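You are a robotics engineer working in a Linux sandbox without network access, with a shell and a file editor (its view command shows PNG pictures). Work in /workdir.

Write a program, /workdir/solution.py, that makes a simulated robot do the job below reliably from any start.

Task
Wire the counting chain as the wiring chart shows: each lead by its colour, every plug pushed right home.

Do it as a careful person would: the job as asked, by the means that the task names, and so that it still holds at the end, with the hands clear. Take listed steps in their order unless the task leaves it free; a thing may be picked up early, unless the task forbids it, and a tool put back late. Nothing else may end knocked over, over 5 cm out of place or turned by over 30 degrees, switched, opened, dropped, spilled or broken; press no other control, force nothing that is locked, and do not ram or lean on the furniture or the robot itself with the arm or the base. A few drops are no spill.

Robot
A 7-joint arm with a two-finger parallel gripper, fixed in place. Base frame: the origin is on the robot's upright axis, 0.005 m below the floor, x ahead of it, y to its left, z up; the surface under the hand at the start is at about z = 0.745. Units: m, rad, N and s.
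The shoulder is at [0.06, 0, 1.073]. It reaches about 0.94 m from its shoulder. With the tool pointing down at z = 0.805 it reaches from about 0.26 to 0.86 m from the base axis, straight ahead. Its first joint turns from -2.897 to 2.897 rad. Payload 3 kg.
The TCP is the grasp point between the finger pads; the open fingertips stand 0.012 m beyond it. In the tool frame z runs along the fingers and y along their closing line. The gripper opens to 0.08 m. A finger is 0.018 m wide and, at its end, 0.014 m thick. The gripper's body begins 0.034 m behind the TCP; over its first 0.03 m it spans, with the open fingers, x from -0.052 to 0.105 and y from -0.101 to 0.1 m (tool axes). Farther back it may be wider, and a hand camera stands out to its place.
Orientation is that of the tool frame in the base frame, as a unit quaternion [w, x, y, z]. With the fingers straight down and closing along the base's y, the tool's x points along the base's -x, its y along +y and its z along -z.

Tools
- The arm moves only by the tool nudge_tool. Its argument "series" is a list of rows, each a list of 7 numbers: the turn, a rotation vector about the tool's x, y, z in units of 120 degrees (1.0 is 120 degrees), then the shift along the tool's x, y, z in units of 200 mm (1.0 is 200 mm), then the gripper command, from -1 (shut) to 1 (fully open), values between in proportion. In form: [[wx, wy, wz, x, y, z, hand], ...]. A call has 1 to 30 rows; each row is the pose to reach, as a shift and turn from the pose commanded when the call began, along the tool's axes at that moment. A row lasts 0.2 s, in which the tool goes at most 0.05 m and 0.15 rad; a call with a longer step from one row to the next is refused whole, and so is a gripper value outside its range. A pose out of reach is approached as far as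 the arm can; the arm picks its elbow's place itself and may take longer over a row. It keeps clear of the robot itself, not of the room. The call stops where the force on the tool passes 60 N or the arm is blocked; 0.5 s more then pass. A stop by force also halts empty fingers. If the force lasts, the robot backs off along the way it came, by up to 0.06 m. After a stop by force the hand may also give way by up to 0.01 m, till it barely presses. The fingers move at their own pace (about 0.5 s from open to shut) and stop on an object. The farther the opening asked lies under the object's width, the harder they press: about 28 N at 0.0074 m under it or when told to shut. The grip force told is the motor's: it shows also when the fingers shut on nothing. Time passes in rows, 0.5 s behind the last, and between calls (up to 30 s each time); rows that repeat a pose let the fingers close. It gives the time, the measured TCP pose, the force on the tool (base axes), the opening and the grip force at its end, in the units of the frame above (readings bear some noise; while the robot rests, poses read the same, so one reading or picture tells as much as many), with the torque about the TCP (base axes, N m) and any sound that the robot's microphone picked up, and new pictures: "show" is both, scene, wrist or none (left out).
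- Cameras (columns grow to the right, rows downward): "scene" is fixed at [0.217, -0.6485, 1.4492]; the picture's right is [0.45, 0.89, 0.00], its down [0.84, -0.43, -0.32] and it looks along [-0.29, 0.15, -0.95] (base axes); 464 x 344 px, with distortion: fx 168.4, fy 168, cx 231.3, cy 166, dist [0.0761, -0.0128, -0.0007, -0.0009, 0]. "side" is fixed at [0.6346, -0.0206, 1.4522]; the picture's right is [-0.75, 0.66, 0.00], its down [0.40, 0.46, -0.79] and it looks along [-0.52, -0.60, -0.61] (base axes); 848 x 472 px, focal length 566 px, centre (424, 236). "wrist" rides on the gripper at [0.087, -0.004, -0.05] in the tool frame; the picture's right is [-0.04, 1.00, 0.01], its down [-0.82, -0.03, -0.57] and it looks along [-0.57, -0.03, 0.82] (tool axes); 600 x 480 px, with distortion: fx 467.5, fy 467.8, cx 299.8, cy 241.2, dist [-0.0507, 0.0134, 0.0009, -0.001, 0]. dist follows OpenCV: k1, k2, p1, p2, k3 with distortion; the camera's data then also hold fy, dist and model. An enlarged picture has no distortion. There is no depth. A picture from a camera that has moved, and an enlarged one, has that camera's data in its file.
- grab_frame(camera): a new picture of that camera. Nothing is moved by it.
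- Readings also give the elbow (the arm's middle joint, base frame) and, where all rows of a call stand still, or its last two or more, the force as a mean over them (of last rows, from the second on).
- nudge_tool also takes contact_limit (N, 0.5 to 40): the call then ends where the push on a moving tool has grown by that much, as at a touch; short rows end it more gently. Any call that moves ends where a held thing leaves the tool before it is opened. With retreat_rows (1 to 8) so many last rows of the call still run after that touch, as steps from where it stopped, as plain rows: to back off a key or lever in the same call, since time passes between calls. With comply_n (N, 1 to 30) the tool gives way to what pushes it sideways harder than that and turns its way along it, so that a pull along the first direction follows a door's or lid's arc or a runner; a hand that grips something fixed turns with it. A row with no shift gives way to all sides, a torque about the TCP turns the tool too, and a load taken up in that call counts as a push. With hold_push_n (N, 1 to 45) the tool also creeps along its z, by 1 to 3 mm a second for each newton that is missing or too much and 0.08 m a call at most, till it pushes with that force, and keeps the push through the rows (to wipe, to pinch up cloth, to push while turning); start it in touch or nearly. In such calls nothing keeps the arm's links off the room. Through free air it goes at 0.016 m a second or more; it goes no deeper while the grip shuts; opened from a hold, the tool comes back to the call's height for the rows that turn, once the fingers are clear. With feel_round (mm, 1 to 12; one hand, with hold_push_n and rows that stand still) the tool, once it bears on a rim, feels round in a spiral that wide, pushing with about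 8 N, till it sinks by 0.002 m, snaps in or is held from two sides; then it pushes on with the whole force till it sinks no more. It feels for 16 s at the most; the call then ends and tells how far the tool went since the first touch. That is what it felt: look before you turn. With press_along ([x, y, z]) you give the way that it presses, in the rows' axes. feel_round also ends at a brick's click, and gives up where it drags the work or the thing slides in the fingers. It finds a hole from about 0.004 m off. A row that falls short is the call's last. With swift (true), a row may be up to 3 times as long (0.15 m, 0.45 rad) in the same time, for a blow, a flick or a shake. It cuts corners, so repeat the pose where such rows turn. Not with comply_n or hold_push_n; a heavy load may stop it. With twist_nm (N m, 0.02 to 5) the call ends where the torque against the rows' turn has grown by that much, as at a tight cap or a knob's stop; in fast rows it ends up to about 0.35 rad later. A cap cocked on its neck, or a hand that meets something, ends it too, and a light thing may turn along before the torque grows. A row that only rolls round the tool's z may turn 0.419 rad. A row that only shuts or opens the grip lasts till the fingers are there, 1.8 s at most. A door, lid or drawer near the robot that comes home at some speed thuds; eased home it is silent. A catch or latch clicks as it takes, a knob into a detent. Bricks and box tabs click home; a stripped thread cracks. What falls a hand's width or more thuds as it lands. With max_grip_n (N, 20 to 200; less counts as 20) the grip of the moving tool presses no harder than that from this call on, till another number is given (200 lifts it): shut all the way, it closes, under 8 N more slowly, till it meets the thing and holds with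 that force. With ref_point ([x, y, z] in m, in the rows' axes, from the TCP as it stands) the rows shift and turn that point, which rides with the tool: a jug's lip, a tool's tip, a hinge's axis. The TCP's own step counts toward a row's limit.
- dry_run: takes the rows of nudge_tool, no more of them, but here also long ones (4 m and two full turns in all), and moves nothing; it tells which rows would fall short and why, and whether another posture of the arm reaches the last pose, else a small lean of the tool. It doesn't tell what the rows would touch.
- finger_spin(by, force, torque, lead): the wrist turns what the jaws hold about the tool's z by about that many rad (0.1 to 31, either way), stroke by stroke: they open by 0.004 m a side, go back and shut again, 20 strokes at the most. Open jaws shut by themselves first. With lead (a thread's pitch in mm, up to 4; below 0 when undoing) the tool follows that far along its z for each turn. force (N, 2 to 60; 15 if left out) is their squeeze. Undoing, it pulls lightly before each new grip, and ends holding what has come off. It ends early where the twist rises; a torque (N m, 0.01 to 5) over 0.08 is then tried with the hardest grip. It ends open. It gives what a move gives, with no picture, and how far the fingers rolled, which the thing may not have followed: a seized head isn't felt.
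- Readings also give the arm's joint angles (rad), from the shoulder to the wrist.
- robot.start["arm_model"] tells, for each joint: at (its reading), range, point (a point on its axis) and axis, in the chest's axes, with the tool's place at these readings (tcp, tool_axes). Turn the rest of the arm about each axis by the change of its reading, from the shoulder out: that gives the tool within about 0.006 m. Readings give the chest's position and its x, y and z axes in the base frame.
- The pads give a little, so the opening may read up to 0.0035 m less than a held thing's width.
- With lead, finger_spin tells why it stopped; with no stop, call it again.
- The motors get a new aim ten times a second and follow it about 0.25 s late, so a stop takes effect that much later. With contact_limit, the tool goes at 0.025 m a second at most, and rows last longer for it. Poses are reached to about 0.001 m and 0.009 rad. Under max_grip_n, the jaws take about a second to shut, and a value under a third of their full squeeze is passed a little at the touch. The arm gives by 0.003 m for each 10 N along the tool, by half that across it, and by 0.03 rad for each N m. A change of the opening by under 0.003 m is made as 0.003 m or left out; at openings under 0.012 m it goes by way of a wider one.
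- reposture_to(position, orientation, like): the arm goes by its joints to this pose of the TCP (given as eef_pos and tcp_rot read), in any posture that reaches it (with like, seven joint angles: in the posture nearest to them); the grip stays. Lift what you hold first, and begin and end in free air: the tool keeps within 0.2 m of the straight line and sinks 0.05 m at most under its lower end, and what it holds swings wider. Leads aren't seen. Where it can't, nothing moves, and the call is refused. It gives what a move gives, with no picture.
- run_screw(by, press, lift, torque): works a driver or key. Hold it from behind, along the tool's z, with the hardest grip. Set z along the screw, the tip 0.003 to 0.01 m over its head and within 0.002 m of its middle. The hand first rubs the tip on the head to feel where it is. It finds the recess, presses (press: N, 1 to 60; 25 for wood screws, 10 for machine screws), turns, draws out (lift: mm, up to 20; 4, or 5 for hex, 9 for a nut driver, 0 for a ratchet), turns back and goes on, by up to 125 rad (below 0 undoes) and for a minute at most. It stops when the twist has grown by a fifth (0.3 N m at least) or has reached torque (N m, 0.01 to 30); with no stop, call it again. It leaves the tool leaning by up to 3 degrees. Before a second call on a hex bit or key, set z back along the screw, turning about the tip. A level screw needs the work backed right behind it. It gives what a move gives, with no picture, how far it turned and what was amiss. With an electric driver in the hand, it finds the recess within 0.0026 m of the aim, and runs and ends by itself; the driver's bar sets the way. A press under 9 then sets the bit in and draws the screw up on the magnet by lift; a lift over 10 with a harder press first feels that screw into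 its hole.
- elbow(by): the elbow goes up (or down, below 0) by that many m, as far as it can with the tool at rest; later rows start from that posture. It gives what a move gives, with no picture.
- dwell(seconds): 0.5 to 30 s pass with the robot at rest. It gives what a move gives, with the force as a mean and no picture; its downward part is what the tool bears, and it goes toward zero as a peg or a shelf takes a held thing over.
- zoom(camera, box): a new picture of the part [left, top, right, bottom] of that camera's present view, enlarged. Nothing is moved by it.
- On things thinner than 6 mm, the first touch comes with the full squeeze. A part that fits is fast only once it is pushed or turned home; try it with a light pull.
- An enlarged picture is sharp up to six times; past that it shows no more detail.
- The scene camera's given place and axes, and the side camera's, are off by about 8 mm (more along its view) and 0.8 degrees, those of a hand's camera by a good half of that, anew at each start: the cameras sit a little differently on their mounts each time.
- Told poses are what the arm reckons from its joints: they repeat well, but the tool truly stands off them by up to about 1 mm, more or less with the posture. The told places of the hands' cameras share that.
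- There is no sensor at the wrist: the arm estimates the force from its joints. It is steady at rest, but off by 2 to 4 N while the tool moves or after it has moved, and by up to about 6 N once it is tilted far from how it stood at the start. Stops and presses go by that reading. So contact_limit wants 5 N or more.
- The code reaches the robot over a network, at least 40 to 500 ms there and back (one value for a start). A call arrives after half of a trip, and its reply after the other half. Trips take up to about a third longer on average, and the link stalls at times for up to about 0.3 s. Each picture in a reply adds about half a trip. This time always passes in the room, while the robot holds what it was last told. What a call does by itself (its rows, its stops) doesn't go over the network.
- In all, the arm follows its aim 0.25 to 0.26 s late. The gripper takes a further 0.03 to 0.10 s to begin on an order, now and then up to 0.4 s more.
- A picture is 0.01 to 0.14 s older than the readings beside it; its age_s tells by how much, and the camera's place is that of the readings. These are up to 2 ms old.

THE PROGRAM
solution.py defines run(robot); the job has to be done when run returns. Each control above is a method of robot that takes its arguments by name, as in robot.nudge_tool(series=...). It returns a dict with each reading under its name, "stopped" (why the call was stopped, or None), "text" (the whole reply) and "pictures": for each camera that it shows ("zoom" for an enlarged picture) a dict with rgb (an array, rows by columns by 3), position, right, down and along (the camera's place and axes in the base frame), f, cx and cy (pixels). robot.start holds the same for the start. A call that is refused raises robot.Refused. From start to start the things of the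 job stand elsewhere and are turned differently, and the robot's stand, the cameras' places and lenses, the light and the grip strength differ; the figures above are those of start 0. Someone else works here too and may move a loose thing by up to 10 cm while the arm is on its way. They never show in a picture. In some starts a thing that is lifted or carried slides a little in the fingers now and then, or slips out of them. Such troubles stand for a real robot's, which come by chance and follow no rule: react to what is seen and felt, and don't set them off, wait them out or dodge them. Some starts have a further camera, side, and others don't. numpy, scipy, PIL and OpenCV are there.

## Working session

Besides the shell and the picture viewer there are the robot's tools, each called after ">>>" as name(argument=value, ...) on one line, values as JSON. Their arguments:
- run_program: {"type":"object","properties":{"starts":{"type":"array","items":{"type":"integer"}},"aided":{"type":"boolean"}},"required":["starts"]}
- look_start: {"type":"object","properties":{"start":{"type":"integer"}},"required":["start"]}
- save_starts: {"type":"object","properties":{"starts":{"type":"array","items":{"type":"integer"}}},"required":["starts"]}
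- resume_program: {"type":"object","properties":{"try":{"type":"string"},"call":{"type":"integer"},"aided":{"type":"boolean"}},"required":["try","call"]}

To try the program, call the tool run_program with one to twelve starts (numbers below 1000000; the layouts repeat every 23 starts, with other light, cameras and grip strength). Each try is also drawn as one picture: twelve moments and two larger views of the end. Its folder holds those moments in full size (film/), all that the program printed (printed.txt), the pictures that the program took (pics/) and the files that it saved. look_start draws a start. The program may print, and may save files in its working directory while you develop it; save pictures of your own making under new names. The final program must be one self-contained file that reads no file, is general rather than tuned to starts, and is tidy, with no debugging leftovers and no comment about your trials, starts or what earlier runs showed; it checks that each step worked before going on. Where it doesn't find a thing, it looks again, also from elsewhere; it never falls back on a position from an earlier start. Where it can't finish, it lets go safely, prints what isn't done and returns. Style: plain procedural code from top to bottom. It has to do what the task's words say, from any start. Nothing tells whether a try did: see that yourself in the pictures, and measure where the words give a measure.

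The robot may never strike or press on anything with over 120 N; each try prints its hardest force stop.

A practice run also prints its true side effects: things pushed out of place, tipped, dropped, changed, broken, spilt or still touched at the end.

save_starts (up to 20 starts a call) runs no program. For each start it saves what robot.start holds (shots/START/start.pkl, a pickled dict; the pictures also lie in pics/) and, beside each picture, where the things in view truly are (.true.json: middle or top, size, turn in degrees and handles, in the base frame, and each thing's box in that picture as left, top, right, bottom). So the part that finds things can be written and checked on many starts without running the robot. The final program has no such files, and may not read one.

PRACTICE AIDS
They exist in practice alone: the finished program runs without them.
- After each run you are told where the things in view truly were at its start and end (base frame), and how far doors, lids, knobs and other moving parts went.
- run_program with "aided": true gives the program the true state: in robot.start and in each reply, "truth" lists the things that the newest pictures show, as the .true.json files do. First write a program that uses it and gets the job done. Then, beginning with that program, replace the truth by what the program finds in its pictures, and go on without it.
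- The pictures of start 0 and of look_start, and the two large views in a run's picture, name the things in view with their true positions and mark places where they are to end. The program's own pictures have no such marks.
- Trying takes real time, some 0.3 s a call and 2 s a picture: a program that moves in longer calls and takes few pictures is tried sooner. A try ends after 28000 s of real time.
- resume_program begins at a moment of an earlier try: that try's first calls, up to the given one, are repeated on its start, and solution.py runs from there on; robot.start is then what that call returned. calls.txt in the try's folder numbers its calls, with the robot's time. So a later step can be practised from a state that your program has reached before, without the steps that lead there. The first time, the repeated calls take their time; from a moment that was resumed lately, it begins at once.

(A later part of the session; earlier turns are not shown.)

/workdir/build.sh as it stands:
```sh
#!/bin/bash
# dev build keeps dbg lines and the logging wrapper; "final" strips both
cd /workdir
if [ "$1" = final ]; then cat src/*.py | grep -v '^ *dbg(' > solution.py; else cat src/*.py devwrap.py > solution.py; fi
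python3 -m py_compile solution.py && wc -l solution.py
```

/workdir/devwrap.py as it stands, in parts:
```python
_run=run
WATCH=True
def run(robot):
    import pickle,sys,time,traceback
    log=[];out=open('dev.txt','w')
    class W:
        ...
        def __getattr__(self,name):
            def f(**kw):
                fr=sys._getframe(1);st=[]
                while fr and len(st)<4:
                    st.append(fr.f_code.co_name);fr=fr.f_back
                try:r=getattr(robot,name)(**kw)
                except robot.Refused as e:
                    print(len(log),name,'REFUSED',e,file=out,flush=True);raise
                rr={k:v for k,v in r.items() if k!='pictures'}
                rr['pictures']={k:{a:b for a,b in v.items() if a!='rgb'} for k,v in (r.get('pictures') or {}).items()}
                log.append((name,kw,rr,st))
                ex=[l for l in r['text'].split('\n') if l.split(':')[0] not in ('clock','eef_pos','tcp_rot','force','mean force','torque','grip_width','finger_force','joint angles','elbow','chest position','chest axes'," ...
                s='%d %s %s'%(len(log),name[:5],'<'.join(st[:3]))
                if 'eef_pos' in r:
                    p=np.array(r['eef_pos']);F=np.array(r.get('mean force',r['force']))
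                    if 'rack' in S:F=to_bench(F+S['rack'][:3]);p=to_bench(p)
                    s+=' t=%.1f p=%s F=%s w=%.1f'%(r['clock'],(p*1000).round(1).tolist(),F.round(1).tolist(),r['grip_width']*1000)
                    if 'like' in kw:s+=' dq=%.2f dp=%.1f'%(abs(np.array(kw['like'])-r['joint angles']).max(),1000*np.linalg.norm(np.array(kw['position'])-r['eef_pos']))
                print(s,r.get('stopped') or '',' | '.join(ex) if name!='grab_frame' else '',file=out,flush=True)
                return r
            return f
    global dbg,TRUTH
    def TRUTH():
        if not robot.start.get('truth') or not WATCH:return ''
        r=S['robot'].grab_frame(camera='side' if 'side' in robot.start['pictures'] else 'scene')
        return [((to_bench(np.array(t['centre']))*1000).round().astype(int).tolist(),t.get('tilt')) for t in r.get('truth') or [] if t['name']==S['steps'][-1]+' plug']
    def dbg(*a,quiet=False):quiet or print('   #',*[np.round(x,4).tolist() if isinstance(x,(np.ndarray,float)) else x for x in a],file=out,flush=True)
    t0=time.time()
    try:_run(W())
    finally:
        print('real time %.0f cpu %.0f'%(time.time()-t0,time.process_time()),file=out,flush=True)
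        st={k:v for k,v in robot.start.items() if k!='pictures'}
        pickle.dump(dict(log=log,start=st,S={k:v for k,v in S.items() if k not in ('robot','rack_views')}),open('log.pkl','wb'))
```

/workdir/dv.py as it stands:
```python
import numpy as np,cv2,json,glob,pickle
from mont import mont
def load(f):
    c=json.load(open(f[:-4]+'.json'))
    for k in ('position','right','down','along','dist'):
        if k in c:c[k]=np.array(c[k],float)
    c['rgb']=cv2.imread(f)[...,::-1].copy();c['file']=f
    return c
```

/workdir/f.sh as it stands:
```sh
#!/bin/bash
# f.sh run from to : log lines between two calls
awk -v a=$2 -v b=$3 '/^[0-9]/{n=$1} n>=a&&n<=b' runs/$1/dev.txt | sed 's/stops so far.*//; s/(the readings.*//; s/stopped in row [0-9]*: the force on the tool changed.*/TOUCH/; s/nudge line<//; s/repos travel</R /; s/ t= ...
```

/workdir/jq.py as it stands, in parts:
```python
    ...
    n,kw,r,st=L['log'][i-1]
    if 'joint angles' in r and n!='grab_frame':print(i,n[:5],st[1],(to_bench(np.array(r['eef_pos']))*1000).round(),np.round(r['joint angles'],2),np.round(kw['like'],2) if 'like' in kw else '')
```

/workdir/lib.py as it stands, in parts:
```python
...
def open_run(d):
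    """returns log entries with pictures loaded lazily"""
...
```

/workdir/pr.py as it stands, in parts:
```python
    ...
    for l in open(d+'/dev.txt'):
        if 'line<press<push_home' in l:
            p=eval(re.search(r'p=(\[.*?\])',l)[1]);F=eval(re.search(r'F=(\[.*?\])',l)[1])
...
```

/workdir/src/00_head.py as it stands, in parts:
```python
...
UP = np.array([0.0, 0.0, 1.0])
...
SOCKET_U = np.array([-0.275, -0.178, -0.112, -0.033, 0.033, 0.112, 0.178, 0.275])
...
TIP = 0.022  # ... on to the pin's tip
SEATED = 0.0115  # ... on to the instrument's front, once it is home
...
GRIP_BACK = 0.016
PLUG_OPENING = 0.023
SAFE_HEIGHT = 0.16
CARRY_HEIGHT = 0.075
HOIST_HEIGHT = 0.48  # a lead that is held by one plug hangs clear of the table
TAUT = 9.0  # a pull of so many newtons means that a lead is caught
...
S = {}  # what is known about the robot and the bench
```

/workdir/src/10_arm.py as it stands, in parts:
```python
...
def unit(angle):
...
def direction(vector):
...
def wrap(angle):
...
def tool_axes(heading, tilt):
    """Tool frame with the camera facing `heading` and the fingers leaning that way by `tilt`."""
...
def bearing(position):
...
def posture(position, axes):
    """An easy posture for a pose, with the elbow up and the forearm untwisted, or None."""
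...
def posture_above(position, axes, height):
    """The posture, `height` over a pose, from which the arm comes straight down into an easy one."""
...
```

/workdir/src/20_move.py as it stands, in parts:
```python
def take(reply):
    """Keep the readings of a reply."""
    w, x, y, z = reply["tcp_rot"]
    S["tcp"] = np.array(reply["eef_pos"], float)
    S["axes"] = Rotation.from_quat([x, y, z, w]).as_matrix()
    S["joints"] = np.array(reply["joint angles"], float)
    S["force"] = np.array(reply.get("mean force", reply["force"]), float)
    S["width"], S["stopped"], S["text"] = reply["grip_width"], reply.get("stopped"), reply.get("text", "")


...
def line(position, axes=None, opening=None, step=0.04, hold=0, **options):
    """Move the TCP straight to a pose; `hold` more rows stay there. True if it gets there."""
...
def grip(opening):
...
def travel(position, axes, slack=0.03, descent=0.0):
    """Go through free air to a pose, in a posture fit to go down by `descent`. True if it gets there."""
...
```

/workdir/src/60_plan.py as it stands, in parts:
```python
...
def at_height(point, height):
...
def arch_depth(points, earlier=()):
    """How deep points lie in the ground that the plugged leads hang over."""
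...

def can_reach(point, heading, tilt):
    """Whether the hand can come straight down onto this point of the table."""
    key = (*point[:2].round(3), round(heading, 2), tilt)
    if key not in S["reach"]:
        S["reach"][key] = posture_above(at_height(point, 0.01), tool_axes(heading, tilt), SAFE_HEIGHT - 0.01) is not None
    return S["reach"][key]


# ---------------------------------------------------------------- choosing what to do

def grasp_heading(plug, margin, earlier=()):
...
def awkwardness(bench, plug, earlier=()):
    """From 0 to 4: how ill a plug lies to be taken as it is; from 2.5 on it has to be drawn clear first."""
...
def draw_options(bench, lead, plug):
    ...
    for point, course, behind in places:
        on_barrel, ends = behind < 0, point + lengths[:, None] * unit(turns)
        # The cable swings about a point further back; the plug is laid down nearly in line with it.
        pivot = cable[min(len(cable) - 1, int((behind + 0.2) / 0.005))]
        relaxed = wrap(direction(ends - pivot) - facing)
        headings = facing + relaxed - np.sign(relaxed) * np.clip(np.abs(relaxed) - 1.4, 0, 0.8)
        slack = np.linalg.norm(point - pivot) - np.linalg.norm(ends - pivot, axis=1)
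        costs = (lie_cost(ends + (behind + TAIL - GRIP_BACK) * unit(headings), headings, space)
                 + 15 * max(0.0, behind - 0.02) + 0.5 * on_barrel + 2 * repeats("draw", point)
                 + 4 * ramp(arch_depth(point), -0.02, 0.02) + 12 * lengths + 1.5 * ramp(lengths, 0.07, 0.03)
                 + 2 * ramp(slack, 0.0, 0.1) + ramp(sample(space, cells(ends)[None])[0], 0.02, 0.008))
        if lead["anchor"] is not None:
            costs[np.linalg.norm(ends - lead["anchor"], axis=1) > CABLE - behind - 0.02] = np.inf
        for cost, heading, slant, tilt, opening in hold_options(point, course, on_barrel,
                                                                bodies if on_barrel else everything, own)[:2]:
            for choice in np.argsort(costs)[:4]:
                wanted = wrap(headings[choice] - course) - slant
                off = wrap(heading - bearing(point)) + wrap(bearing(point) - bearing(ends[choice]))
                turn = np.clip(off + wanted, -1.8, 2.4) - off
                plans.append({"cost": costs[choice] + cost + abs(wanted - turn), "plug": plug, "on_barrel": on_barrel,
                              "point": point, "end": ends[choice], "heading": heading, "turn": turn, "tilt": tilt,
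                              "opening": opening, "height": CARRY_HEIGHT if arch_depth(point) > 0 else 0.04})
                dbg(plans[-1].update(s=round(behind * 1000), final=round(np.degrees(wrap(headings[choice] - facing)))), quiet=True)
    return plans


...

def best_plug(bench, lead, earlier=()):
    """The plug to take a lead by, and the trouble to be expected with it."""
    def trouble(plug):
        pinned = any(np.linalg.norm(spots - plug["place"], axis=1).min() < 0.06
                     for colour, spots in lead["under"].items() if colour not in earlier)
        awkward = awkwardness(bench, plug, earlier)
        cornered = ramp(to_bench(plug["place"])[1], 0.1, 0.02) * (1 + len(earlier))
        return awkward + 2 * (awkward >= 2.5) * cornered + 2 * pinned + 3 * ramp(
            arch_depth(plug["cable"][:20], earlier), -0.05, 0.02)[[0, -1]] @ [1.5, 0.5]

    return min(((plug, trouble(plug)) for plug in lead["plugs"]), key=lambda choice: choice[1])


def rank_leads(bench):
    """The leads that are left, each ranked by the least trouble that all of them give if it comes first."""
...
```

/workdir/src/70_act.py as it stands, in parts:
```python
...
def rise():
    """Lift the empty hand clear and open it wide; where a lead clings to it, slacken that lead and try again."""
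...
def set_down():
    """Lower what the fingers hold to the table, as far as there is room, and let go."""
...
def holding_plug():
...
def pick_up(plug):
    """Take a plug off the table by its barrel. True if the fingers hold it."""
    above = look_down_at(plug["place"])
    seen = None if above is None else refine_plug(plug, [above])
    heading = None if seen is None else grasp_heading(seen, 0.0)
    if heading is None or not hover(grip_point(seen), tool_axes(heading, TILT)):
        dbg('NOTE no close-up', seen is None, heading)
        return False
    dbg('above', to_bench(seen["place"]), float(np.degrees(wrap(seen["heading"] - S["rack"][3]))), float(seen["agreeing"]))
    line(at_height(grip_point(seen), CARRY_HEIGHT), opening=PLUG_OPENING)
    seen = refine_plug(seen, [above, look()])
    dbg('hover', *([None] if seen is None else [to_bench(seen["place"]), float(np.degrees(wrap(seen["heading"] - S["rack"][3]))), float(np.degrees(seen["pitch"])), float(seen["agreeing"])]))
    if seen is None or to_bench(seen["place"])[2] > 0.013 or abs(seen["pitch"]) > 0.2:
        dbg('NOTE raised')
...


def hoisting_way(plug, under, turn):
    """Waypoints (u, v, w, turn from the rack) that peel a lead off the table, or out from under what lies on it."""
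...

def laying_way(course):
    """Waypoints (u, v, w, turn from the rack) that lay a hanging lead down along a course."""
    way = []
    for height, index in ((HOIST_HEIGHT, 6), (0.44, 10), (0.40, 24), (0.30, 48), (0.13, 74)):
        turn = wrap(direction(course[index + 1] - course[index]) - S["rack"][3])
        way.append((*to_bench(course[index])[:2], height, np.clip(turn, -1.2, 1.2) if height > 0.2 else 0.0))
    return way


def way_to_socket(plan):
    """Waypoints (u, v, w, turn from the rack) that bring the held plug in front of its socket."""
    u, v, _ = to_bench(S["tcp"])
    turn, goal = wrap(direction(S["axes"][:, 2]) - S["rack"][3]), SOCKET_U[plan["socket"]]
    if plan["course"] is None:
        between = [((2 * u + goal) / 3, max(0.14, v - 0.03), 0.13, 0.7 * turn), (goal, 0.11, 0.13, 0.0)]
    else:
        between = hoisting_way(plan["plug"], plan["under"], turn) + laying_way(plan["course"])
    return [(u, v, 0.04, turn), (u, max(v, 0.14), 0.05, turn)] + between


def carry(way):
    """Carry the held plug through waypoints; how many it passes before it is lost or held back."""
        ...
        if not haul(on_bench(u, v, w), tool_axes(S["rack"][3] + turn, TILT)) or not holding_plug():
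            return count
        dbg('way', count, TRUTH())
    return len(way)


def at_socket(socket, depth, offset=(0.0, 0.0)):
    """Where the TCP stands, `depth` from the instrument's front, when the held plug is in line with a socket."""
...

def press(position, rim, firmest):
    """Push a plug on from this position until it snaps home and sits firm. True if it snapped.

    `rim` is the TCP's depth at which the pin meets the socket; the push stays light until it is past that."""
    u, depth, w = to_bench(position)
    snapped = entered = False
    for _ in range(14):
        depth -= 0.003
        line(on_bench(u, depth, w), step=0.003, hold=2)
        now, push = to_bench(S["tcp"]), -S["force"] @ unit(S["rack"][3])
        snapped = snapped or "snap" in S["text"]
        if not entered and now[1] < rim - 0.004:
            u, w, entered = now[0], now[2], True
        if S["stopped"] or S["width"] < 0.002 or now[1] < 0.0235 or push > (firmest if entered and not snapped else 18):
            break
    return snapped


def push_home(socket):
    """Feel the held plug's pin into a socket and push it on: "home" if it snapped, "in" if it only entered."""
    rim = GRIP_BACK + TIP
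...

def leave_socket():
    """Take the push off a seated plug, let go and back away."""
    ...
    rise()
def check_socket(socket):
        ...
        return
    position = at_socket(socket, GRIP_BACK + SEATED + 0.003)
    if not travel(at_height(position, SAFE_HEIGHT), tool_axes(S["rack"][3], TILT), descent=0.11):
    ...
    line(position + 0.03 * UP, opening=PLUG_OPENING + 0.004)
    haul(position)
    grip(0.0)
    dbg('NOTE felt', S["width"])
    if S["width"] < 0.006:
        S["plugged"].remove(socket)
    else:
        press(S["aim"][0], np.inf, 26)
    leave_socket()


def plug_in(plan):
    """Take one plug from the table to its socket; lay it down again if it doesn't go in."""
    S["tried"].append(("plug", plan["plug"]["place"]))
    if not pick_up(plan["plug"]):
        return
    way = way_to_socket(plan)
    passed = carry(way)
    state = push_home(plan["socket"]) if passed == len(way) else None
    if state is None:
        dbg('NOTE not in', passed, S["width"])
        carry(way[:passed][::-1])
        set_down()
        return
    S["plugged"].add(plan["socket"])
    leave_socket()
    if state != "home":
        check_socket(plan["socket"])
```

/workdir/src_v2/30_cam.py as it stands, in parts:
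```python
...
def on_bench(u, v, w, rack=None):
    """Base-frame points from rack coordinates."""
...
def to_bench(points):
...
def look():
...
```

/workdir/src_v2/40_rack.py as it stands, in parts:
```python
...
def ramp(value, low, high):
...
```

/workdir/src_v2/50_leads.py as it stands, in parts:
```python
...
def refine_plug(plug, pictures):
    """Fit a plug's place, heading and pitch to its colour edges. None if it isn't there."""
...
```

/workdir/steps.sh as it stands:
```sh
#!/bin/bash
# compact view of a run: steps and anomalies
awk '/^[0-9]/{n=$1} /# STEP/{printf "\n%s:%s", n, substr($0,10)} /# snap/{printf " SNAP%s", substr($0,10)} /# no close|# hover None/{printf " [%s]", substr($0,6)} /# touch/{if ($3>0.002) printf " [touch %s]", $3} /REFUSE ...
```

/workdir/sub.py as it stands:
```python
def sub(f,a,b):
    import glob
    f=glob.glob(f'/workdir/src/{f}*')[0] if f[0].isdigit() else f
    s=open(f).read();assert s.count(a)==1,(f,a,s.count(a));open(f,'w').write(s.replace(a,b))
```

View /workdir/v/a.jpg

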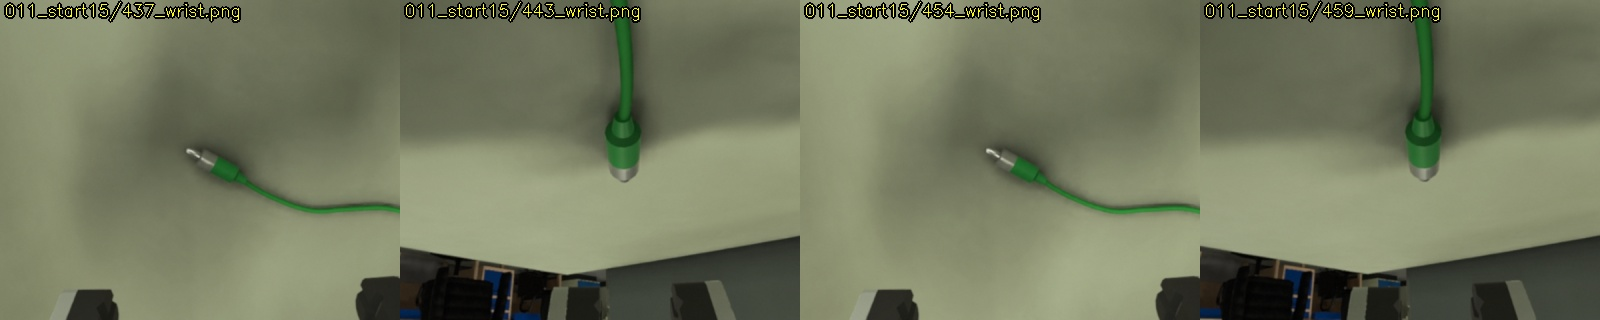

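```bash
cd /workdir && python3 - <<'EOF'
from sub import sub
import re
def func(f,name,new):
    import glob
    f=glob.glob(f'/workdir/src/{f}*')[0];s=open(f).read()
    m=re.search(r'^def %s\(.*?(?=^def |^# ---|\Z)'%name,s,re.S|re.M);open(f,'w').write(s[:m.start()]+new.strip('\n')+'\n\n\n'+s[m.end():])
open('sub.py','a').write('''
def func(f,name,new):
    import glob,re
    f=glob.glob(f'/workdir/src/{f}*')[0];s=open(f).read()
    m=re.search(r'^def %s\\(.*?(?=^def |^# ---|\\Z)'%name,s,re.S|re.M);open(f,'w').write(s[:m.start()]+(new.strip('\\n')+'\\n\\n\\n' if new else '')+s[m.end():])
''')
func('20','haul','''
def ease_posture():
    """With the tool at rest, bring an arm that has wandered back into an easy posture."""
    easy = posture(*S["aim"])
    if easy is not None and np.abs(easy - S["joints"]).max() > 0.2:
        travel(*S["aim"], slack=0.012)


def haul(position, axes=None):
    """Go to a pose slowly enough to stop and give way if a lead draws taut. False if one does."""
    start, axes = S["tcp"], S["aim"][1] if axes is None else axes
    touches = 0
    for _ in range(5):
        before = S["tcp"]
        whole = line(position, axes, step=0.012, contact_limit=TAUT)
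        S["pull"] = S["force"]
        touches += bool(S["stopped"]) and np.linalg.norm(S["tcp"] - before) < 0.02
        if np.linalg.norm(S["pull"]) > TAUT or touches > 1:
            dbg('NOTE taut', S["force"])
            back = start - S["tcp"]
            line(S["tcp"] + back * 0.03 / max(0.03, np.linalg.norm(back)), step=0.008)
            return False
        if whole:
            break
        if not S["stopped"]:
            dbg('NOTE short')
            ease_posture()
    return not S["stopped"]
''')
func('60','can_reach','''
def can_reach(point, heading, tilt):
    """Whether the hand can come straight down onto this point of the table, clear of the robot's own body."""
    key = (*point[:2].round(3), round(heading, 2), tilt)
    if key not in S["reach"]:
        radii = np.linalg.norm((np.array([point, point - 0.15 * unit(heading)]) - S["shoulder"])[:, :2], axis=1)
        S["reach"][key] = radii.min() > 0.3 and posture_above(at_height(point, 0.01), tool_axes(heading, tilt),
                                                              SAFE_HEIGHT - 0.01) is not None
    return S["reach"][key]
''')
sub('60',' + 0.5 * on_barrel','')
sub('60','"height": CARRY_HEIGHT if arch_depth(point) > 0 else 0.04','"height": 0.09 if behind < 0.05 or arch_depth(point) > 0 else 0.05')
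func('60','best_plug','''
def best_plug(bench, lead, earlier=()):
    """The plug to take a lead by, and the trouble to be expected with it."""
    def trouble(plug):
        awkward = awkwardness(bench, plug, earlier)
        cornered = (awkward >= 2.5) * ramp(to_bench(plug["place"])[1], 0.1, 0.02) * (1 + len(earlier))
        pinned = any(np.linalg.norm(spots - plug["place"], axis=1).min() < 0.06
                     for colour, spots in lead["under"].items() if colour not in earlier)
        overhung = ramp(arch_depth(plug["cable"][:20], earlier), -0.05, 0.02)
        cramped = ramp(np.linalg.norm((plug["place"] - S["shoulder"])[:2]), 0.48, 0.32)
        return awkward + 2 * cornered + 2 * pinned + 4.5 * overhung[0] + 1.5 * overhung[-1] + cramped

    return min(((plug, trouble(plug)) for plug in lead["plugs"]), key=lambda choice: choice[1])
''')
func('70','laying_way','''
def laying_way(course):
    """Waypoints (u, v, w, turn from the rack) that lay a hanging lead down along a course."""
    way = []
    for height, index in ((HOIST_HEIGHT, 0), (0.44, 0), (0.40, 13), (0.30, 37)):
        outward = wrap(bearing(course[index]) - S["rack"][3])
        turn = np.clip(wrap(direction(course[index + 10] - course[index]) - S["rack"][3]), outward - 1.2, outward + 1.2)
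        u, v, _ = to_bench(course[index] + HANGS_BEHIND * unit(S["rack"][3] + 0.85 * turn))
        way.append((u, v, height, turn))
    return way
''')
sub('00','TAUT =','HANGS_BEHIND = 0.052  # ... this far behind the fingers\nTAUT =')
func('70','way_to_socket','''
def way_to_socket(plan):
    """Waypoints (u, v, w, turn from the rack) that bring the held plug in front of its socket."""
    u, v, _ = to_bench(S["tcp"])
    turn, goal = wrap(direction(S["axes"][:, 2]) - S["rack"][3]), SOCKET_U[plan["socket"]]
    if plan["course"] is None:
        between = [((2 * u + goal) / 3, max(0.14, v - 0.03), 0.13, 0.7 * turn)]
    else:
        between = hoisting_way(plan["plug"], plan["under"], turn) + laying_way(plan["course"])
    return [(u, v, 0.04, turn), (u, max(v, 0.14), 0.05, turn)] + between + [(goal, 0.11, 0.13, 0.0)]
''')
sub('70','''            return count
''','''            return count
        if w > 0.1:
            ease_posture()
''')
func('70','press','''
def press(position, rim, firmest):
    """Push a plug on from this position until it snaps home and sits firm: "home", or else "in" if it entered.

    `rim` is the TCP's depth at which the pin meets the socket; the push stays light until it is past that."""
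    u, depth, w = to_bench(position)
    state = None
    for _ in range(14):
        depth -= 0.003
        line(on_bench(u, depth, w), step=0.003, hold=2)
        now, push = to_bench(S["tcp"]), -S["force"] @ unit(S["rack"][3])
        if state is None and now[1] < rim - 0.004:
            u, w, state = now[0], now[2], "in"
        if "snap" in S["text"]:
            state = "home"
        limit, deepest = (firmest, 0.0285) if state == "in" else (18, 0.0245)
        if S["stopped"] or S["width"] < 0.002 or now[1] < deepest or push > limit:
            break
    return state
''')
func('70','push_home','''
def insert(socket):
    """Feel the held plug's pin into a socket and push it on: "home", "in", or None if it finds no hole."""
    rim = GRIP_BACK + TIP
    haul(on_bench(SOCKET_U[socket], 0.052, 0.07))
    for offset in ((0, 0), (0, 0.004), (0, -0.004), (0.004, 0), (-0.004, 0), (0, 0.008)):
        before = at_socket(socket, rim + 0.006, offset)
        if not haul(before) or not holding_plug():
            break
        state = press(at_socket(socket, rim, offset), rim, FIRMEST(socket))
        dbg('snap' if state == "home" else 'NOTE miss', state, (1000 * (to_bench(S["tcp"]) - to_bench(at_socket(socket, 0)))).round(1), round(-S["force"] @ unit(S["rack"][3])))
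        if state == "home":
            S["offsets"].append(np.median(S["offsets"], axis=0) + to_bench(S["tcp"])[::2]
                                - to_bench(at_socket(socket, 0))[::2])
        if state is not None:
            return state
        line(before, step=0.004)
    return None
''')
func('70','leave_socket','''
def let_go():
    """Take the push off a plug that sits in its socket, and open the fingers."""
    line(S["tcp"], step=0.004)
    grip(PLUG_OPENING + 0.004)


def push_on_shoulder(socket):
    """Shut the fingers behind the barrel of a plug in this socket, where they can't slide, and push firmly.

    False if they find no plug there."""
    haul(at_socket(socket, BEHIND_BARREL))
    grip(0.0)
    dbg('NOTE felt', S["width"])
    if S["width"] > 0.002:
        state = press(S["aim"][0], np.inf, 42)
        dbg('NOTE shoulder', state, round(1000 * to_bench(S["tcp"])[1], 1), round(-S["force"] @ unit(S["rack"][3])), S["width"])
    firm = -S["force"] @ unit(S["rack"][3]) > 15
    let_go()
    return firm


def leave_socket():
    haul(S["aim"][0] + 0.03 * UP - 0.01 * unit(S["rack"][3]))
    rise()
''')
sub('00','PLUG_OPENING =','BEHIND_BARREL = 0.053\nPLUG_OPENING =')
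sub('70','''    position = at_socket(socket, GRIP_BACK + SEATED + 0.003)''','''    position = at_socket(socket, BEHIND_BARREL)''')
sub('70','''    haul(position)
    grip(0.0)
    dbg('NOTE felt', S["width"])
    if S["width"] < 0.006:
        S["plugged"].remove(socket)
    else:
        press(S["aim"][0], np.inf, 26)
''','''    if not push_on_shoulder(socket):
        S["plugged"].remove(socket)
''')
func('70','plug_in','''
def plug_in(plan):
    """Take one plug from the table to its socket; lay it down again if it doesn't go in."""
    socket = plan["socket"]
    S["tried"].append(("plug", plan["plug"]["place"]))
    if not pick_up(plan["plug"]):
        return
    way = way_to_socket(plan)
    passed = carry(way)
    state = insert(socket) if passed == len(way) else None
    if state is None:
        dbg('NOTE not in', passed, S["width"])
        if passed < len(way) or plan["course"] is None:
            carry(way[:passed][::-1])
        else:
            side = np.sign(SOCKET_U[socket] - to_bench(plan["course"][0])[0])
            carry([way[-1], (SOCKET_U[socket] + 0.1 * side, 0.24, 0.13, -side)])
        set_down()
        return
    let_go()
    if state == "home" or push_on_shoulder(socket):
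        S["plugged"].add(socket)
    leave_socket()
''')
sub('70','''    seen = refine_plug(seen, [above, look()])
''','''    seen = refine_plug(seen, [above, look()]) or seen
''')
sub('70','''if seen is None or to_bench(seen["place"])[2] > 0.013 or abs(seen["pitch"]) > 0.2:''','''if to_bench(seen["place"])[2] > 0.013 or abs(seen["pitch"]) > 0.3:''')
sub('devwrap.py','WATCH=True','WATCH=True\nCAP=1500\nFIRMEST=lambda s:7 if s in (0,2,3,4) else 40')
sub('devwrap.py',"                return r\n","                if r.get('clock',0)>CAP:raise StopIteration\n                return r\n")
sub('devwrap.py',"    finally:","    except StopIteration:print('CAP')\n    finally:")
EOF
./build.sh
```

```text
1359 solution.py
```

>>> run_program(starts=[22,15,9,3,0,6,7,11], aided=true)

```text
start 22: the program ran to its end; ended at 1501 s after 738 calls; force stops 0; side effects: cc blue lead b is still touched; picture: runs/012_start22/film.png
truly, at the start (base frame, m): red lead middle [0.603, 0.009, 0.739]; red plug middle [0.598, 0.233, 0.743], turned -116.0 degrees; red plug middle [0.614, -0.215, 0.743], turned -5.0 degrees; yellow lead middle [0.631, 0.202, 0.739]; yellow plug middle [0.618, 0.421, 0.743], turned -30.0 degrees; yellow plug middle [0.645, -0.022, 0.743], turned 165.0 degrees; blue lead middle [0.494, 0.03, 0.739]; blue plug middle [0.512, 0.246, 0.743], turned -157.0 degrees; blue plug middle [0.539, -0.182, 0.743], turned 31.0 degrees; green lead middle [0.575, 0.189, 0.739]; green plug middle [0.556, 0.413, 0.743], turned -104.0 degrees; green plug middle [0.594, -0.035, 0.743], turned 0.0 degrees
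truly, at the end (base frame, m): red lead middle [0.631, 0.397, 0.753]; red plug middle [0.749, 0.446, 0.78], turned 1.0 degrees; red plug middle [0.746, 0.348, 0.781], turned 171.0 degrees; yellow lead middle [0.628, 0.166, 0.753]; yellow plug middle [0.729, 0.059, 0.781], turned -69.0 degrees; yellow plug middle [0.739, 0.283, 0.779], turned 125.0 degrees; blue lead middle [0.462, 0.043, 0.87]; blue plug middle [0.471, -0.084, 0.743], turned 43.0 degrees; blue plug middle [0.545, 0.124, 1.028], turned -138.0 degrees; green lead middle [0.619, 0.019, 0.753]; green plug middle [0.717, -0.104, 0.781], turned 25.0 degrees; green plug middle [0.73, 0.138, 0.779], turned 157.0 degrees
CAP

start 15: the program ran to its end; ended at 1506 s after 787 calls; force stops 0; side effects: cc green lead b is still touched; picture: runs/012_start15/film.png
truly, at the start (base frame, m): red lead middle [0.55, 0.138, 0.736]; red plug middle [0.527, 0.349, 0.738], turned -34.0 degrees; red plug middle [0.596, -0.069, 0.738], turned -24.0 degrees; yellow lead middle [0.665, 0.189, 0.734]; yellow plug middle [0.637, 0.405, 0.738], turned -17.0 degrees; yellow plug middle [0.739, -0.021, 0.738], turned -160.0 degrees; blue lead middle [0.498, 0.286, 0.734]; blue plug middle [0.439, 0.502, 0.738], turned -58.0 degrees; blue plug middle [0.557, 0.069, 0.738], turned -74.0 degrees; green lead middle [0.518, 0.109, 0.735]; green plug middle [0.549, 0.308, 0.738], turned -46.0 degrees; green plug middle [0.508, -0.113, 0.738], turned -177.0 degrees
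truly, at the end (base frame, m): red lead middle [0.615, 0.389, 0.75]; red plug middle [0.72, 0.471, 0.775], turned -42.0 degrees; red plug middle [0.724, 0.374, 0.775], turned 175.0 degrees; yellow lead middle [0.621, 0.187, 0.75]; yellow plug middle [0.736, 0.084, 0.776], turned 50.0 degrees; yellow plug middle [0.722, 0.307, 0.774], turned 107.0 degrees; blue lead middle [0.626, 0.113, 0.75]; blue plug middle [0.739, 0.018, 0.776], turned 21.0 degrees; blue plug middle [0.73, 0.229, 0.775], turned 117.0 degrees; green lead middle [0.639, 0.009, 0.772]; green plug middle [0.728, 0.162, 0.778], turned -169.0 degrees; green plug middle [0.609, -0.15, 0.873], turned -154.0 degrees
CAP

start 9: the program ran to its end; ended at 1008 s after 488 calls; force stops 0; side effects: none; picture: runs/012_start9/film.png
truly, at the start (base frame, m): red lead middle [0.58, 0.107, 0.745]; red plug middle [0.61, 0.318, 0.749], turned -46.0 degrees; red plug middle [0.606, -0.116, 0.749], turned -159.0 degrees; yellow lead middle [0.705, 0.149, 0.745]; yellow plug middle [0.631, 0.338, 0.749], turned -115.0 degrees; yellow plug middle [0.644, -0.054, 0.749], turned -36.0 degrees; blue lead middle [0.556, 0.259, 0.746]; blue plug middle [0.605, 0.472, 0.749], turned 179.0 degrees; blue plug middle [0.521, 0.045, 0.749], turned -159.0 degrees; green lead middle [0.567, 0.349, 0.745]; green plug middle [0.599, 0.571, 0.749], turned -103.0 degrees; green plug middle [0.554, 0.127, 0.749], turned -19.0 degrees
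truly, at the end (base frame, m): red lead middle [0.617, 0.441, 0.762]; red plug middle [0.733, 0.499, 0.787], turned -23.0 degrees; red plug middle [0.737, 0.401, 0.787], turned 141.0 degrees; yellow lead middle [0.638, 0.223, 0.76]; yellow plug middle [0.739, 0.336, 0.787], turned 22.0 degrees; yellow plug middle [0.747, 0.112, 0.787], turned 122.0 degrees; blue lead middle [0.637, 0.146, 0.76]; blue plug middle [0.749, 0.046, 0.787], turned -23.0 degrees; blue plug middle [0.741, 0.256, 0.787], turned 115.0 degrees; green lead middle [0.644, 0.064, 0.763]; green plug middle [0.752, -0.051, 0.787], turned -32.0 degrees; green plug middle [0.743, 0.19, 0.787], turned 156.0 degrees

start 3: the program ran to its end; ended at 1504 s after 697 calls; force stops 0; side effects: cc green lead b is still touched; picture: runs/012_start3/film.png
truly, at the start (base frame, m): red lead middle [0.665, 0.011, 0.751]; red plug middle [0.706, 0.232, 0.756], turned 1.0 degrees; red plug middle [0.625, -0.211, 0.756], turned -173.0 degrees; yellow lead middle [0.625, 0.149, 0.752]; yellow plug middle [0.687, 0.32, 0.756], turned -74.0 degrees; yellow plug middle [0.724, -0.03, 0.756], turned -49.0 degrees; blue lead middle [0.514, 0.028, 0.752]; blue plug middle [0.461, 0.242, 0.756], turned 3.0 degrees; blue plug middle [0.493, -0.18, 0.756], turned 161.0 degrees; green lead middle [0.533, 0.136, 0.753]; green plug middle [0.537, 0.343, 0.756], turned -158.0 degrees; green plug middle [0.436, -0.061, 0.756], turned -40.0 degrees
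truly, at the end (base frame, m): red lead middle [0.622, 0.377, 0.759]; red plug middle [0.65, 0.545, 0.756], turned -41.0 degrees; red plug middle [0.778, 0.301, 0.793], turned 132.0 degrees; yellow lead middle [0.552, 0.093, 0.765]; yellow plug middle [0.748, 0.013, 0.793], turned 19.0 degrees; yellow plug middle [0.451, 0.26, 0.756], turned -176.0 degrees; blue lead middle [0.513, 0.027, 0.752]; blue plug middle [0.435, 0.228, 0.756], turned -156.0 degrees; blue plug middle [0.493, -0.18, 0.756], turned 155.0 degrees; green lead middle [0.629, -0.024, 0.777]; green plug middle [0.731, -0.149, 0.793], turned 24.0 degrees; green plug middle [0.732, 0.094, 0.81], turned 84.0 degrees
CAP

start 0: the program ran to its end; ended at 1027 s after 511 calls; force stops 0; side effects: none; picture: runs/012_start0/film.png
truly, at the start (base frame, m): red lead middle [0.113, -0.612, 0.748]; red plug middle [0.331, -0.614, 0.752], turned 136.0 degrees; red plug middle [-0.106, -0.614, 0.752], turned 100.0 degrees; yellow lead middle [0.219, -0.669, 0.748]; yellow plug middle [0.444, -0.653, 0.752], turned -94.0 degrees; yellow plug middle [-0.005, -0.686, 0.752], turned -115.0 degrees; blue lead middle [0.131, -0.441, 0.748]; blue plug middle [0.355, -0.456, 0.752], turned 71.0 degrees; blue plug middle [-0.094, -0.425, 0.752], turned -99.0 degrees; green lead middle [0.283, -0.564, 0.748]; green plug middle [0.505, -0.544, 0.752], turned -125.0 degrees; green plug middle [0.074, -0.633, 0.752], turned -157.0 degrees
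truly, at the end (base frame, m): red lead middle [0.4, -0.571, 0.764]; red plug middle [0.463, -0.684, 0.789], turned -174.0 degrees; red plug middle [0.366, -0.692, 0.79], turned 45.0 degrees; yellow lead middle [0.177, -0.598, 0.764]; yellow plug middle [0.301, -0.696, 0.79], turned -60.0 degrees; yellow plug middle [0.077, -0.711, 0.79], turned 4.0 degrees; blue lead middle [0.103, -0.598, 0.765]; blue plug middle [0.221, -0.698, 0.789], turned -87.0 degrees; blue plug middle [0.011, -0.716, 0.79], turned 135.0 degrees; green lead middle [0.023, -0.611, 0.765]; green plug middle [0.156, -0.706, 0.79], turned -152.0 degrees; green plug middle [-0.086, -0.723, 0.79], turned 64.0 degrees

start 6: the program ran to its end; ended at 1501 s after 831 calls; force stops 0; side effects: cc red lead a is still touched; picture: runs/012_start6/film.png
truly, at the start (base frame, m): red lead middle [0.603, 0.163, 0.753]; red plug middle [0.599, 0.382, 0.756], turned -21.0 degrees; red plug middle [0.588, -0.058, 0.756], turned 150.0 degrees; yellow lead middle [0.7, 0.332, 0.752]; yellow plug middle [0.66, 0.547, 0.756], turned -110.0 degrees; yellow plug middle [0.709, 0.108, 0.756], turned -168.0 degrees; blue lead middle [0.567, 0.062, 0.755]; blue plug middle [0.516, 0.279, 0.756], turned -162.0 degrees; blue plug middle [0.638, -0.142, 0.756], turned -6.0 degrees; green lead middle [0.649, 0.268, 0.753]; green plug middle [0.754, 0.464, 0.756], turned -124.0 degrees; green plug middle [0.63, 0.058, 0.756], turned -75.0 degrees
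truly, at the end (base frame, m): red lead middle [0.422, 0.6, 0.999]; red plug middle [0.486, 0.595, 1.181], turned -2.0 degrees; red plug middle [0.418, 0.599, 0.773], turned -170.0 degrees; yellow lead middle [0.642, 0.166, 0.766]; yellow plug middle [0.746, 0.056, 0.794], turned 16.0 degrees; yellow plug middle [0.753, 0.279, 0.792], turned 176.0 degrees; blue lead middle [0.644, 0.087, 0.765]; blue plug middle [0.75, 0.201, 0.792], turned -103.0 degrees; green lead middle [0.64, 0.019, 0.765]; green plug middle [0.745, 0.135, 0.792], turned -14.0 degrees; green plug middle [0.736, -0.107, 0.794], turned -95.0 degrees
CAP

start 7: the program ran to its end; ended at 1501 s after 809 calls; force stops 0; side effects: cc green lead b is still touched; picture: runs/012_start7/film.png
truly, at the start (base frame, m): red lead middle [0.631, 0.107, 0.748]; red plug middle [0.697, 0.302, 0.752], turned -51.0 degrees; red plug middle [0.686, -0.09, 0.752], turned 3.0 degrees; yellow lead middle [0.723, 0.214, 0.748]; yellow plug middle [0.688, 0.436, 0.752], turned 4.0 degrees; yellow plug middle [0.759, -0.008, 0.752], turned -5.0 degrees; blue lead middle [0.479, 0.054, 0.748]; blue plug middle [0.523, 0.264, 0.752], turned -34.0 degrees; blue plug middle [0.549, -0.146, 0.752], turned -161.0 degrees; green lead middle [0.565, 0.251, 0.748]; green plug middle [0.591, 0.475, 0.752], turned -158.0 degrees; green plug middle [0.54, 0.028, 0.752], turned -14.0 degrees
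truly, at the end (base frame, m): yellow lead middle [0.648, 0.198, 0.761]; yellow plug middle [0.764, 0.099, 0.79], turned 95.0 degrees; blue lead middle [0.661, 0.126, 0.764]; blue plug middle [0.769, 0.033, 0.79], turned -86.0 degrees; green lead middle [0.554, 0.253, 0.748]; green plug middle [0.54, 0.032, 0.752], turned -172.0 degrees
CAP

start 11: the program ran to its end; ended at 1501 s after 797 calls; force stops 0; side effects: cc blue lead b is still touched; picture: runs/012_start11/film.png
truly, at the start (base frame, m): red lead middle [0.728, -0.052, 0.751]; red plug middle [0.769, 0.161, 0.756], turned 125.0 degrees; red plug middle [0.777, -0.239, 0.756], turned -59.0 degrees; yellow lead middle [0.756, 0.031, 0.754]; yellow plug middle [0.787, 0.228, 0.756], turned 16.0 degrees; yellow plug middle [0.651, -0.165, 0.756], turned 151.0 degrees; blue lead middle [0.569, -0.026, 0.751]; blue plug middle [0.65, 0.173, 0.756], turned 133.0 degrees; blue plug middle [0.579, -0.242, 0.756], turned -142.0 degrees; green lead middle [0.729, 0.212, 0.754]; green plug middle [0.707, 0.43, 0.756], turned -155.0 degrees; green plug middle [0.792, 0.006, 0.756], turned 9.0 degrees
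truly, at the end (base frame, m): red lead middle [0.635, 0.296, 0.758]; red plug middle [0.606, 0.446, 0.756], turned -50.0 degrees; yellow lead middle [0.701, 0.079, 0.77]; yellow plug middle [0.807, -0.037, 0.793], turned -141.0 degrees; blue lead middle [0.642, 0.013, 0.781]; blue plug middle [0.537, -0.151, 0.781], turned 152.0 degrees; green plug middle [0.781, 0.001, 0.756], turned -68.0 degrees
CAP
```

```bash
cd /workdir; for k in 9 0 22 7; do echo "== $k"; ./steps.sh runs/012_start$k | sed 's/\( \[short\]\| \[REFUSED\]\)\{2,\}/ [S\/R]/g; s/0\.\([0-9]\)/.\1/g; s/, /,/g' | cut -c1-190 | head -14; done
```

```text
== 9

30: red 1 [.332,.159] -85 [-.398,.364] 111 [S/R] SNAP home [-.0,27.2,-.3] 26
93: red 0 [-.389,.361] 101 [miss in [-.2,33.4,.2] 8] [felt .0029] [shoulder home 45.2 20 .0028]
137: yellow draw .9 s -19 [.264,.111] [.274,.186] head 56 40 tilt .0 open 23 final -85 [w 13.0]
156: yellow 5 [.29,.188] -90 [-.187,.276] 88 SNAP home [-.1,27.8,-.2] 25
212: yellow 2 [-.174,.272] 98 [miss in [.0,33.6,-.2] 9] [felt .0028] [shoulder home 44.5 28 .0028]
257: blue 3 [.169,.238] -87 [.273,.256] -83 [miss in [.1,32.3,-.4] 12] [felt .0028] [shoulder home 45.5 21 .0028]
320: blue 6 [.262,.25] -84 SNAP home [.0,26.6,-.3] 24
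358: green 4 [.089,.202] -94 [.339,.256] -83 [miss in [-.0,31.9,.3] 12] [felt .0028] [shoulder home 45.4 20 .0028]
423: green 7 [.332,.254] -90 SNAP home [-.2,26.9,.1] 23 [0 [.3,1.5]] [1 [-.2,-.2]] [2 [-.4,.7]] [3 [-.2,1.7]] [4 [-.1,1.7]] [5 [-.1,.1]] [6 [-.2,.2]] [7 [-.3,-.3]]
real time 1438 cpu 19
== 0

30: yellow draw 4.4 s 35 [.123,.043] [.173,.216] head -20 -61 tilt .45 open 45 final -80 [w 2.4]
52: yellow 5 [.236,.252] -122 [-.139,.341] 106 [REFUSED] SNAP home [.4,28.2,-.5] 18
110: yellow 2 [-.1,.352] 109 SNAP home [.4,3.0,-.2] 24
148: green 4 [-.324,.148] 89 [.354,.245] -83 [miss in [-.3,32.5,.9] 12] [felt .0028] [shoulder home 44.9 20 .0028]
210: green 7 [.356,.234] -93 SNAP home [.1,27.6,.3] 24
248: red 1 [.277,.171] -93 [-.398,.364] 111 SNAP home [-.3,26.9,.8] 22
303: red 0 [-.394,.371] 125 [miss in [.1,32.2,-.2] 13] [felt .0028] [shoulder in 47.2 49 .0028]
353: blue 3 [-.181,.246] 81 [.273,.256] -83 [miss in [.0,33.2,-.2] 13] [felt .0028] [shoulder in 47.8 42 .0028]
420: blue 6 [.277,.248] -92 SNAP home [.3,28.4,.2] 20 [0 [-.3,4.2]] [felt .0026] [shoulder in 45.3 46 .0026] [1 [.2,-.3]] [2 [.1,-.3]] [3 [-.5,5.6]] [felt .0024] [shoulder in 47.9 43 .0025] 
real time 1492 cpu 19
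== 22

33: yellow 5 [-.242,.144] 71 [-.187,.276] 88 [miss None [.1,38.7,-1.8] 19] [miss None [-.2,37.0,.1] 22] [miss in [-.0,27.9,-15.1] 18] [felt .0]
102: yellow 5 [.117,.018] -7 [-.187,.276] 88 [S/R] SNAP home [-.5,28.5,-.5] 18
171: yellow 2 [-.172,.281] 94 [miss in [-.5,34.0,-.7] 13] [felt .0024] [shoulder in 49.6 51 .0024] [missing]
230: green 7 [-.229,.205] 98 [.012,.323] 100 [miss in [.3,25.7,-1.6] 26] [felt .0027] [shoulder in 46.3 48 .0027] [missing]
311: green 4 [.005,.327] 118 [miss in [-.7,33.6,-1.7] 20] [felt .0] [missing]
367: green draw 7.7 s 35 [.041,.068] [.102,.316] head -15 117 tilt .0 open 30 final 102 [w .0] [draw ended 0] [missing]
396: green draw 6.1 s 155 [.133,.164] [.218,.226] head 47 68 tilt .45 open 19 final 114 [w 3.2]
419: green draw 2.3 s 55 [.132,.193] [.14,.313] head 55 33 tilt .0 open 14 final 88 [w 2.7] [missing]
452: green draw 1.4 s -19 [.07,.29] [.02,.324] head 80 0 tilt .0 open 23 final 80 [w 13.0] [missing]
483: green 4 [.01,.323] 105 [miss in [-.6,32.9,-1.8] 20] [felt .0024] [shoulder in 48.6 45 .0024] [missing]
546: red 1 [.391,.107] -91 [-.398,.364] 111 [S/R] SNAP home [-.9,3.0,-.8] 20
604: red 0 [-.391,.357] 110 [miss in [-.9,33.7,.0] 12] [felt .0027] [shoulder in 48.6 46 .0024]
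654: blue 3 [.362,.185] -60 [.273,.256] -83 [S/R]
== 7

30: yellow draw 4.7 s 35 [-.162,.055] [-.109,.242] head -21 -52 tilt .45 open 45 final 97 [w .3] [draw ended 0]
48: yellow draw 1.7 s -19 [-.187,.109] [-.197,.244] head 139 -40 tilt .0 open 29 final 99 [w 12.7]
67: red 1 [.292,.102] -80 [-.398,.364] 111 SNAP home [.1,28.4,-.1] 19
123: red 0 [-.386,.359] 107 [miss in [-.1,33.7,-.1] 9] [felt .0022] [shoulder in 46.8 47 .0021] [missing]
181: yellow 5 [.175,.032] -34 [-.187,.276] 88 [S/R] SNAP home [-.1,3.5,-.3] 25 [missing]
247: yellow 2 [-.174,.279] 88 [miss in [-.1,33.1,-.9] 13] [felt .0023] [shoulder in 47.6 50 .002] [missing]
305: blue 3 [.338,.243] -60 [.273,.256] -83 [S/R] [miss in [.1,33.9,-4.0] 13] [felt .0] [missing]
398: blue draw .9 s 15 [.223,.252] [.242,.179] head -89 9 tilt .0 open 14 final -80 [w 2.3] [missing]
430: blue 3 [.287,.172] -77 [.273,.256] -83 [REFUSED] [miss in [-.0,33.3,-2.2] 12] [felt .0019] [missing]
502: blue 3 [.255,.251] -108 [.273,.256] -83 [S/R] [miss in [.3,32.7,-2.0] 12] [felt .0019] [missing]
573: blue 3 [.246,.2] -90 [.273,.256] -83 [S/R] [taut [4.3,.0,-9.0]] [not in 4 .0129] [missing]
631: blue 3 [.248,.202] -76 [.273,.256] -83 [S/R] [miss None [.0,38.1,-.9] 19] [miss in [.0,33.8,3.9] 13] [felt .0023] [shoulder home 44.4 27 .0023] [missing]
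713: blue 6 [.237,.289] -131 SNAP home [-.2,27.1,-.5] 22 [missing]
```

```bash
cd /workdir && cat > ih.py <<'EOF'
from lib import *
for d in sys.argv[1:]:
    L,p=open_run(d);print(d);cur=[];pr=[]
    for i,(n,kw,r,st) in enumerate(L['log']):
        if 'tcp_rot' in r and n!='grab_frame':tcp=np.array(r['eef_pos']);R=Rotation.from_quat(np.roll(r['tcp_rot'],-1)).as_matrix()
        if st[0]=='TRUTH':
            for t in r.get('truth') or []:
                o=np.array(t['centre'])-tcp
                if 'plug' in t['name'] and np.linalg.norm(o)<0.04:
                    h=direction(R[:,2]);cur.append('%.0f,%.0f,%.0f/%d'%(1000*o@unit(h),1000*o@unit(h-np.pi/2),1000*o[2],t['tilt']))
        if st[1:3] in (['press','insert'],['press','push_home']):
            pr.append((to_bench(tcp)*1000,-np.array(r.get('mean force',r['force']))@unit(S['rack'][3]),'snap' in r['text']))
        elif pr:
            k=[x[2] for x in pr];k=k.index(True) if True in k else None
            print(' ',i,*([cur[0],'>',cur[-1]] if cur else []),'n%d'%len(cur),'F %.0f'%max([x[1] for x in pr[:k]]+[0]),'snap' if k is not None else '','v%.1f'%pr[-1][0][1]);pr=[];cur=[]
EOF
python3 ih.py runs/011_start{15,22} runs/012_start{22,7}; ./f.sh 012_start22 74 94
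```

```text
runs/011_start15
  74 21,-1,-8/90 > 20,0,-8/92 n10 F 6 snap v29.9
  123 18,-0,-8/90 > 18,-1,-8/90 n4 F 9 snap v27.5
  178 17,-0,-8/90 > 18,-0,-8/90 n10 F 13 snap v26.9
  218 19,-0,-8/90 > 18,-0,-8/90 n4 F 9 snap v27.2
  273 19,-0,-8/87 > 19,0,-7/98 n10 F 19 snap v29.1
  318 18,-1,-9/90 > 17,-0,-9/93 n4 F 30 snap v17.4
  371 18,1,-8/90 > 17,-0,-7/95 n10 F 17 snap v26.8
  425 18,0,-8/90 > 18,-1,-8/90 n4 F 14 snap v27.3
runs/011_start22
  76 17,-1,-9/90 > 16,-0,-8/90 n10 F 15 snap v27.1
  139 18,-1,-9/90 > 16,0,-10/90 n4 F 22 snap v24.0
  195 19,-1,-8/90 > 18,-1,-8/90 n10 F 30 snap v25.7
  239 19,-0,-9/90 > 17,-1,-9/90 n4 F 30 snap v23.6
  393 17,0,-9/90 > 17,-0,-8/90 n30 F 24  v37.6
  401 n0 F 18 snap v26.9
  442 17,1,-9/90 > 16,-0,-9/90 n4 F 12 snap v27.1
runs/012_start22
  74 19,-1,-9/90 > 18,-1,-7/101 n10 F 19  v38.7
  79 n0 F 22  v37.0
  87 n0 F 21  v27.9
  160 18,-0,-9/91 > 18,-0,-9/92 n10 F 15 snap v28.5
  197 19,-1,-8/90 > 18,-1,-9/90 n4 F 13  v34.0
  277 19,-1,-9/90 > 17,-1,-9/93 n10 F 31  v25.7
  341 19,-1,-9/90 > 18,-1,-9/97 n4 F 20  v33.6
  513 20,-1,-8/90 > 18,-1,-11/90 n4 F 20  v32.9
  594 18,0,-9/90 > 17,-0,-9/92 n10 F 16 snap v30.0
  632 18,-1,-8/90 > 17,-0,-9/92 n4 F 12  v33.7
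runs/012_start7
  114 20,-0,-7/90 > 19,-0,-7/90 n10 F 17 snap v28.4
  150 18,0,-8/90 > 18,1,-7/90 n4 F 9  v33.7
  228 21,-0,-6/90 > 22,-0,-7/91 n10 F 16 snap v30.5
  274 17,1,-8/90 > 18,-1,-7/93 n4 F 13  v33.1
  374 20,-1,-7/90 > 20,-0,-5/99 n10 F 13  v33.9
  478 18,-1,-7/90 > 19,-0,-6/95 n10 F 12  v33.3
  549 18,-1,-8/90 > 19,-1,-6/94 n10 F 12  v32.7
  678 17,-1,-8/90 > 19,-0,-8/81 n18 F 19  v38.1
  683 n0 F 13  v33.8
  746 17,-0,-8/90 > 18,1,-6/90 n4 F 16 snap v27.1
74 press<insert p=[112.1,38.7,51.3] F=[-0.4,18.7,-0.8] w=13.2  
   # NOTE miss None [0.1,38.7,-1.8] 19
75 insert<plug_in p=[112.3,43.4,53.2] F=[-0.7,-1.4,-0.9] w=13.2  
76 haul<insert p=[112.5,43.8,57.6] F=[0.2,0.3,-0.9] w=13.2  
77 press<insert p=[112.0,38.8,56.8] F=[-1.0,9.3,-0.0] w=13.2  
78 press<insert p=[112.1,38.1,55.7] F=[-0.5,16.3,-0.5] w=13.2  
79 press<insert p=[111.8,37.0,53.2] F=[-0.0,22.3,-4.1] w=13.2  
   # NOTE miss None [-0.2,37.0,0.1] 22
80 insert<plug_in p=[112.7,43.9,57.2] F=[-1.1,-0.4,-2.0] w=13.2  
81 haul<insert p=[112.9,43.7,49.3] F=[-0.5,-0.5,-1.7] w=13.2  
82 press<insert p=[111.6,37.1,48.8] F=[-1.1,5.9,0.2] w=13.2  
83 press<insert p=[111.8,36.7,48.0] F=[-0.5,12.8,0.1] w=13.2  
84 press<insert p=[112.0,35.7,46.2] F=[-1.2,17.2,-1.5] w=13.2  
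85 press<insert p=[111.9,34.0,43.9] F=[-1.2,21.3,-4.5] w=13.2  
86 press<insert p=[111.9,29.6,39.4] F=[-1.4,17.9,-3.7] w=13.2  
87 press<insert p=[112.0,27.9,38.0] F=[-1.7,18.4,-6.2] w=13.2  
   # NOTE miss in [-0.0,27.9,-15.1] 18
88 let_go<plug_in p=[112.1,27.8,37.9] F=[-0.9,-0.7,-0.2] w=13.2  
89 grip<let_go p=[112.1,27.8,37.9] F=[-0.9,-0.8,-0.2] w=27.3  
90 haul<push_on_shoulder p=[112.3,52.7,53.2] F=[-0.5,0.1,-0.9] w=27.3  
91 grip<push_on_shoulder p=[112.6,52.6,53.0] F=[-0.4,0.2,-0.9] w=0.0  
   # NOTE felt 0.0
92 let_go<push_on_shoulder p=[112.6,52.6,53.0] F=[-0.4,0.1,-0.9] w=0.0  
93 grip<let_go p=[112.6,52.6,53.0] F=[-0.4,0.2,-0.9] w=27.0  
94 haul<leave_socket p=[112.7,62.3,82.7] F=[-1.2,0.8,-1.6] w=27.0  
```

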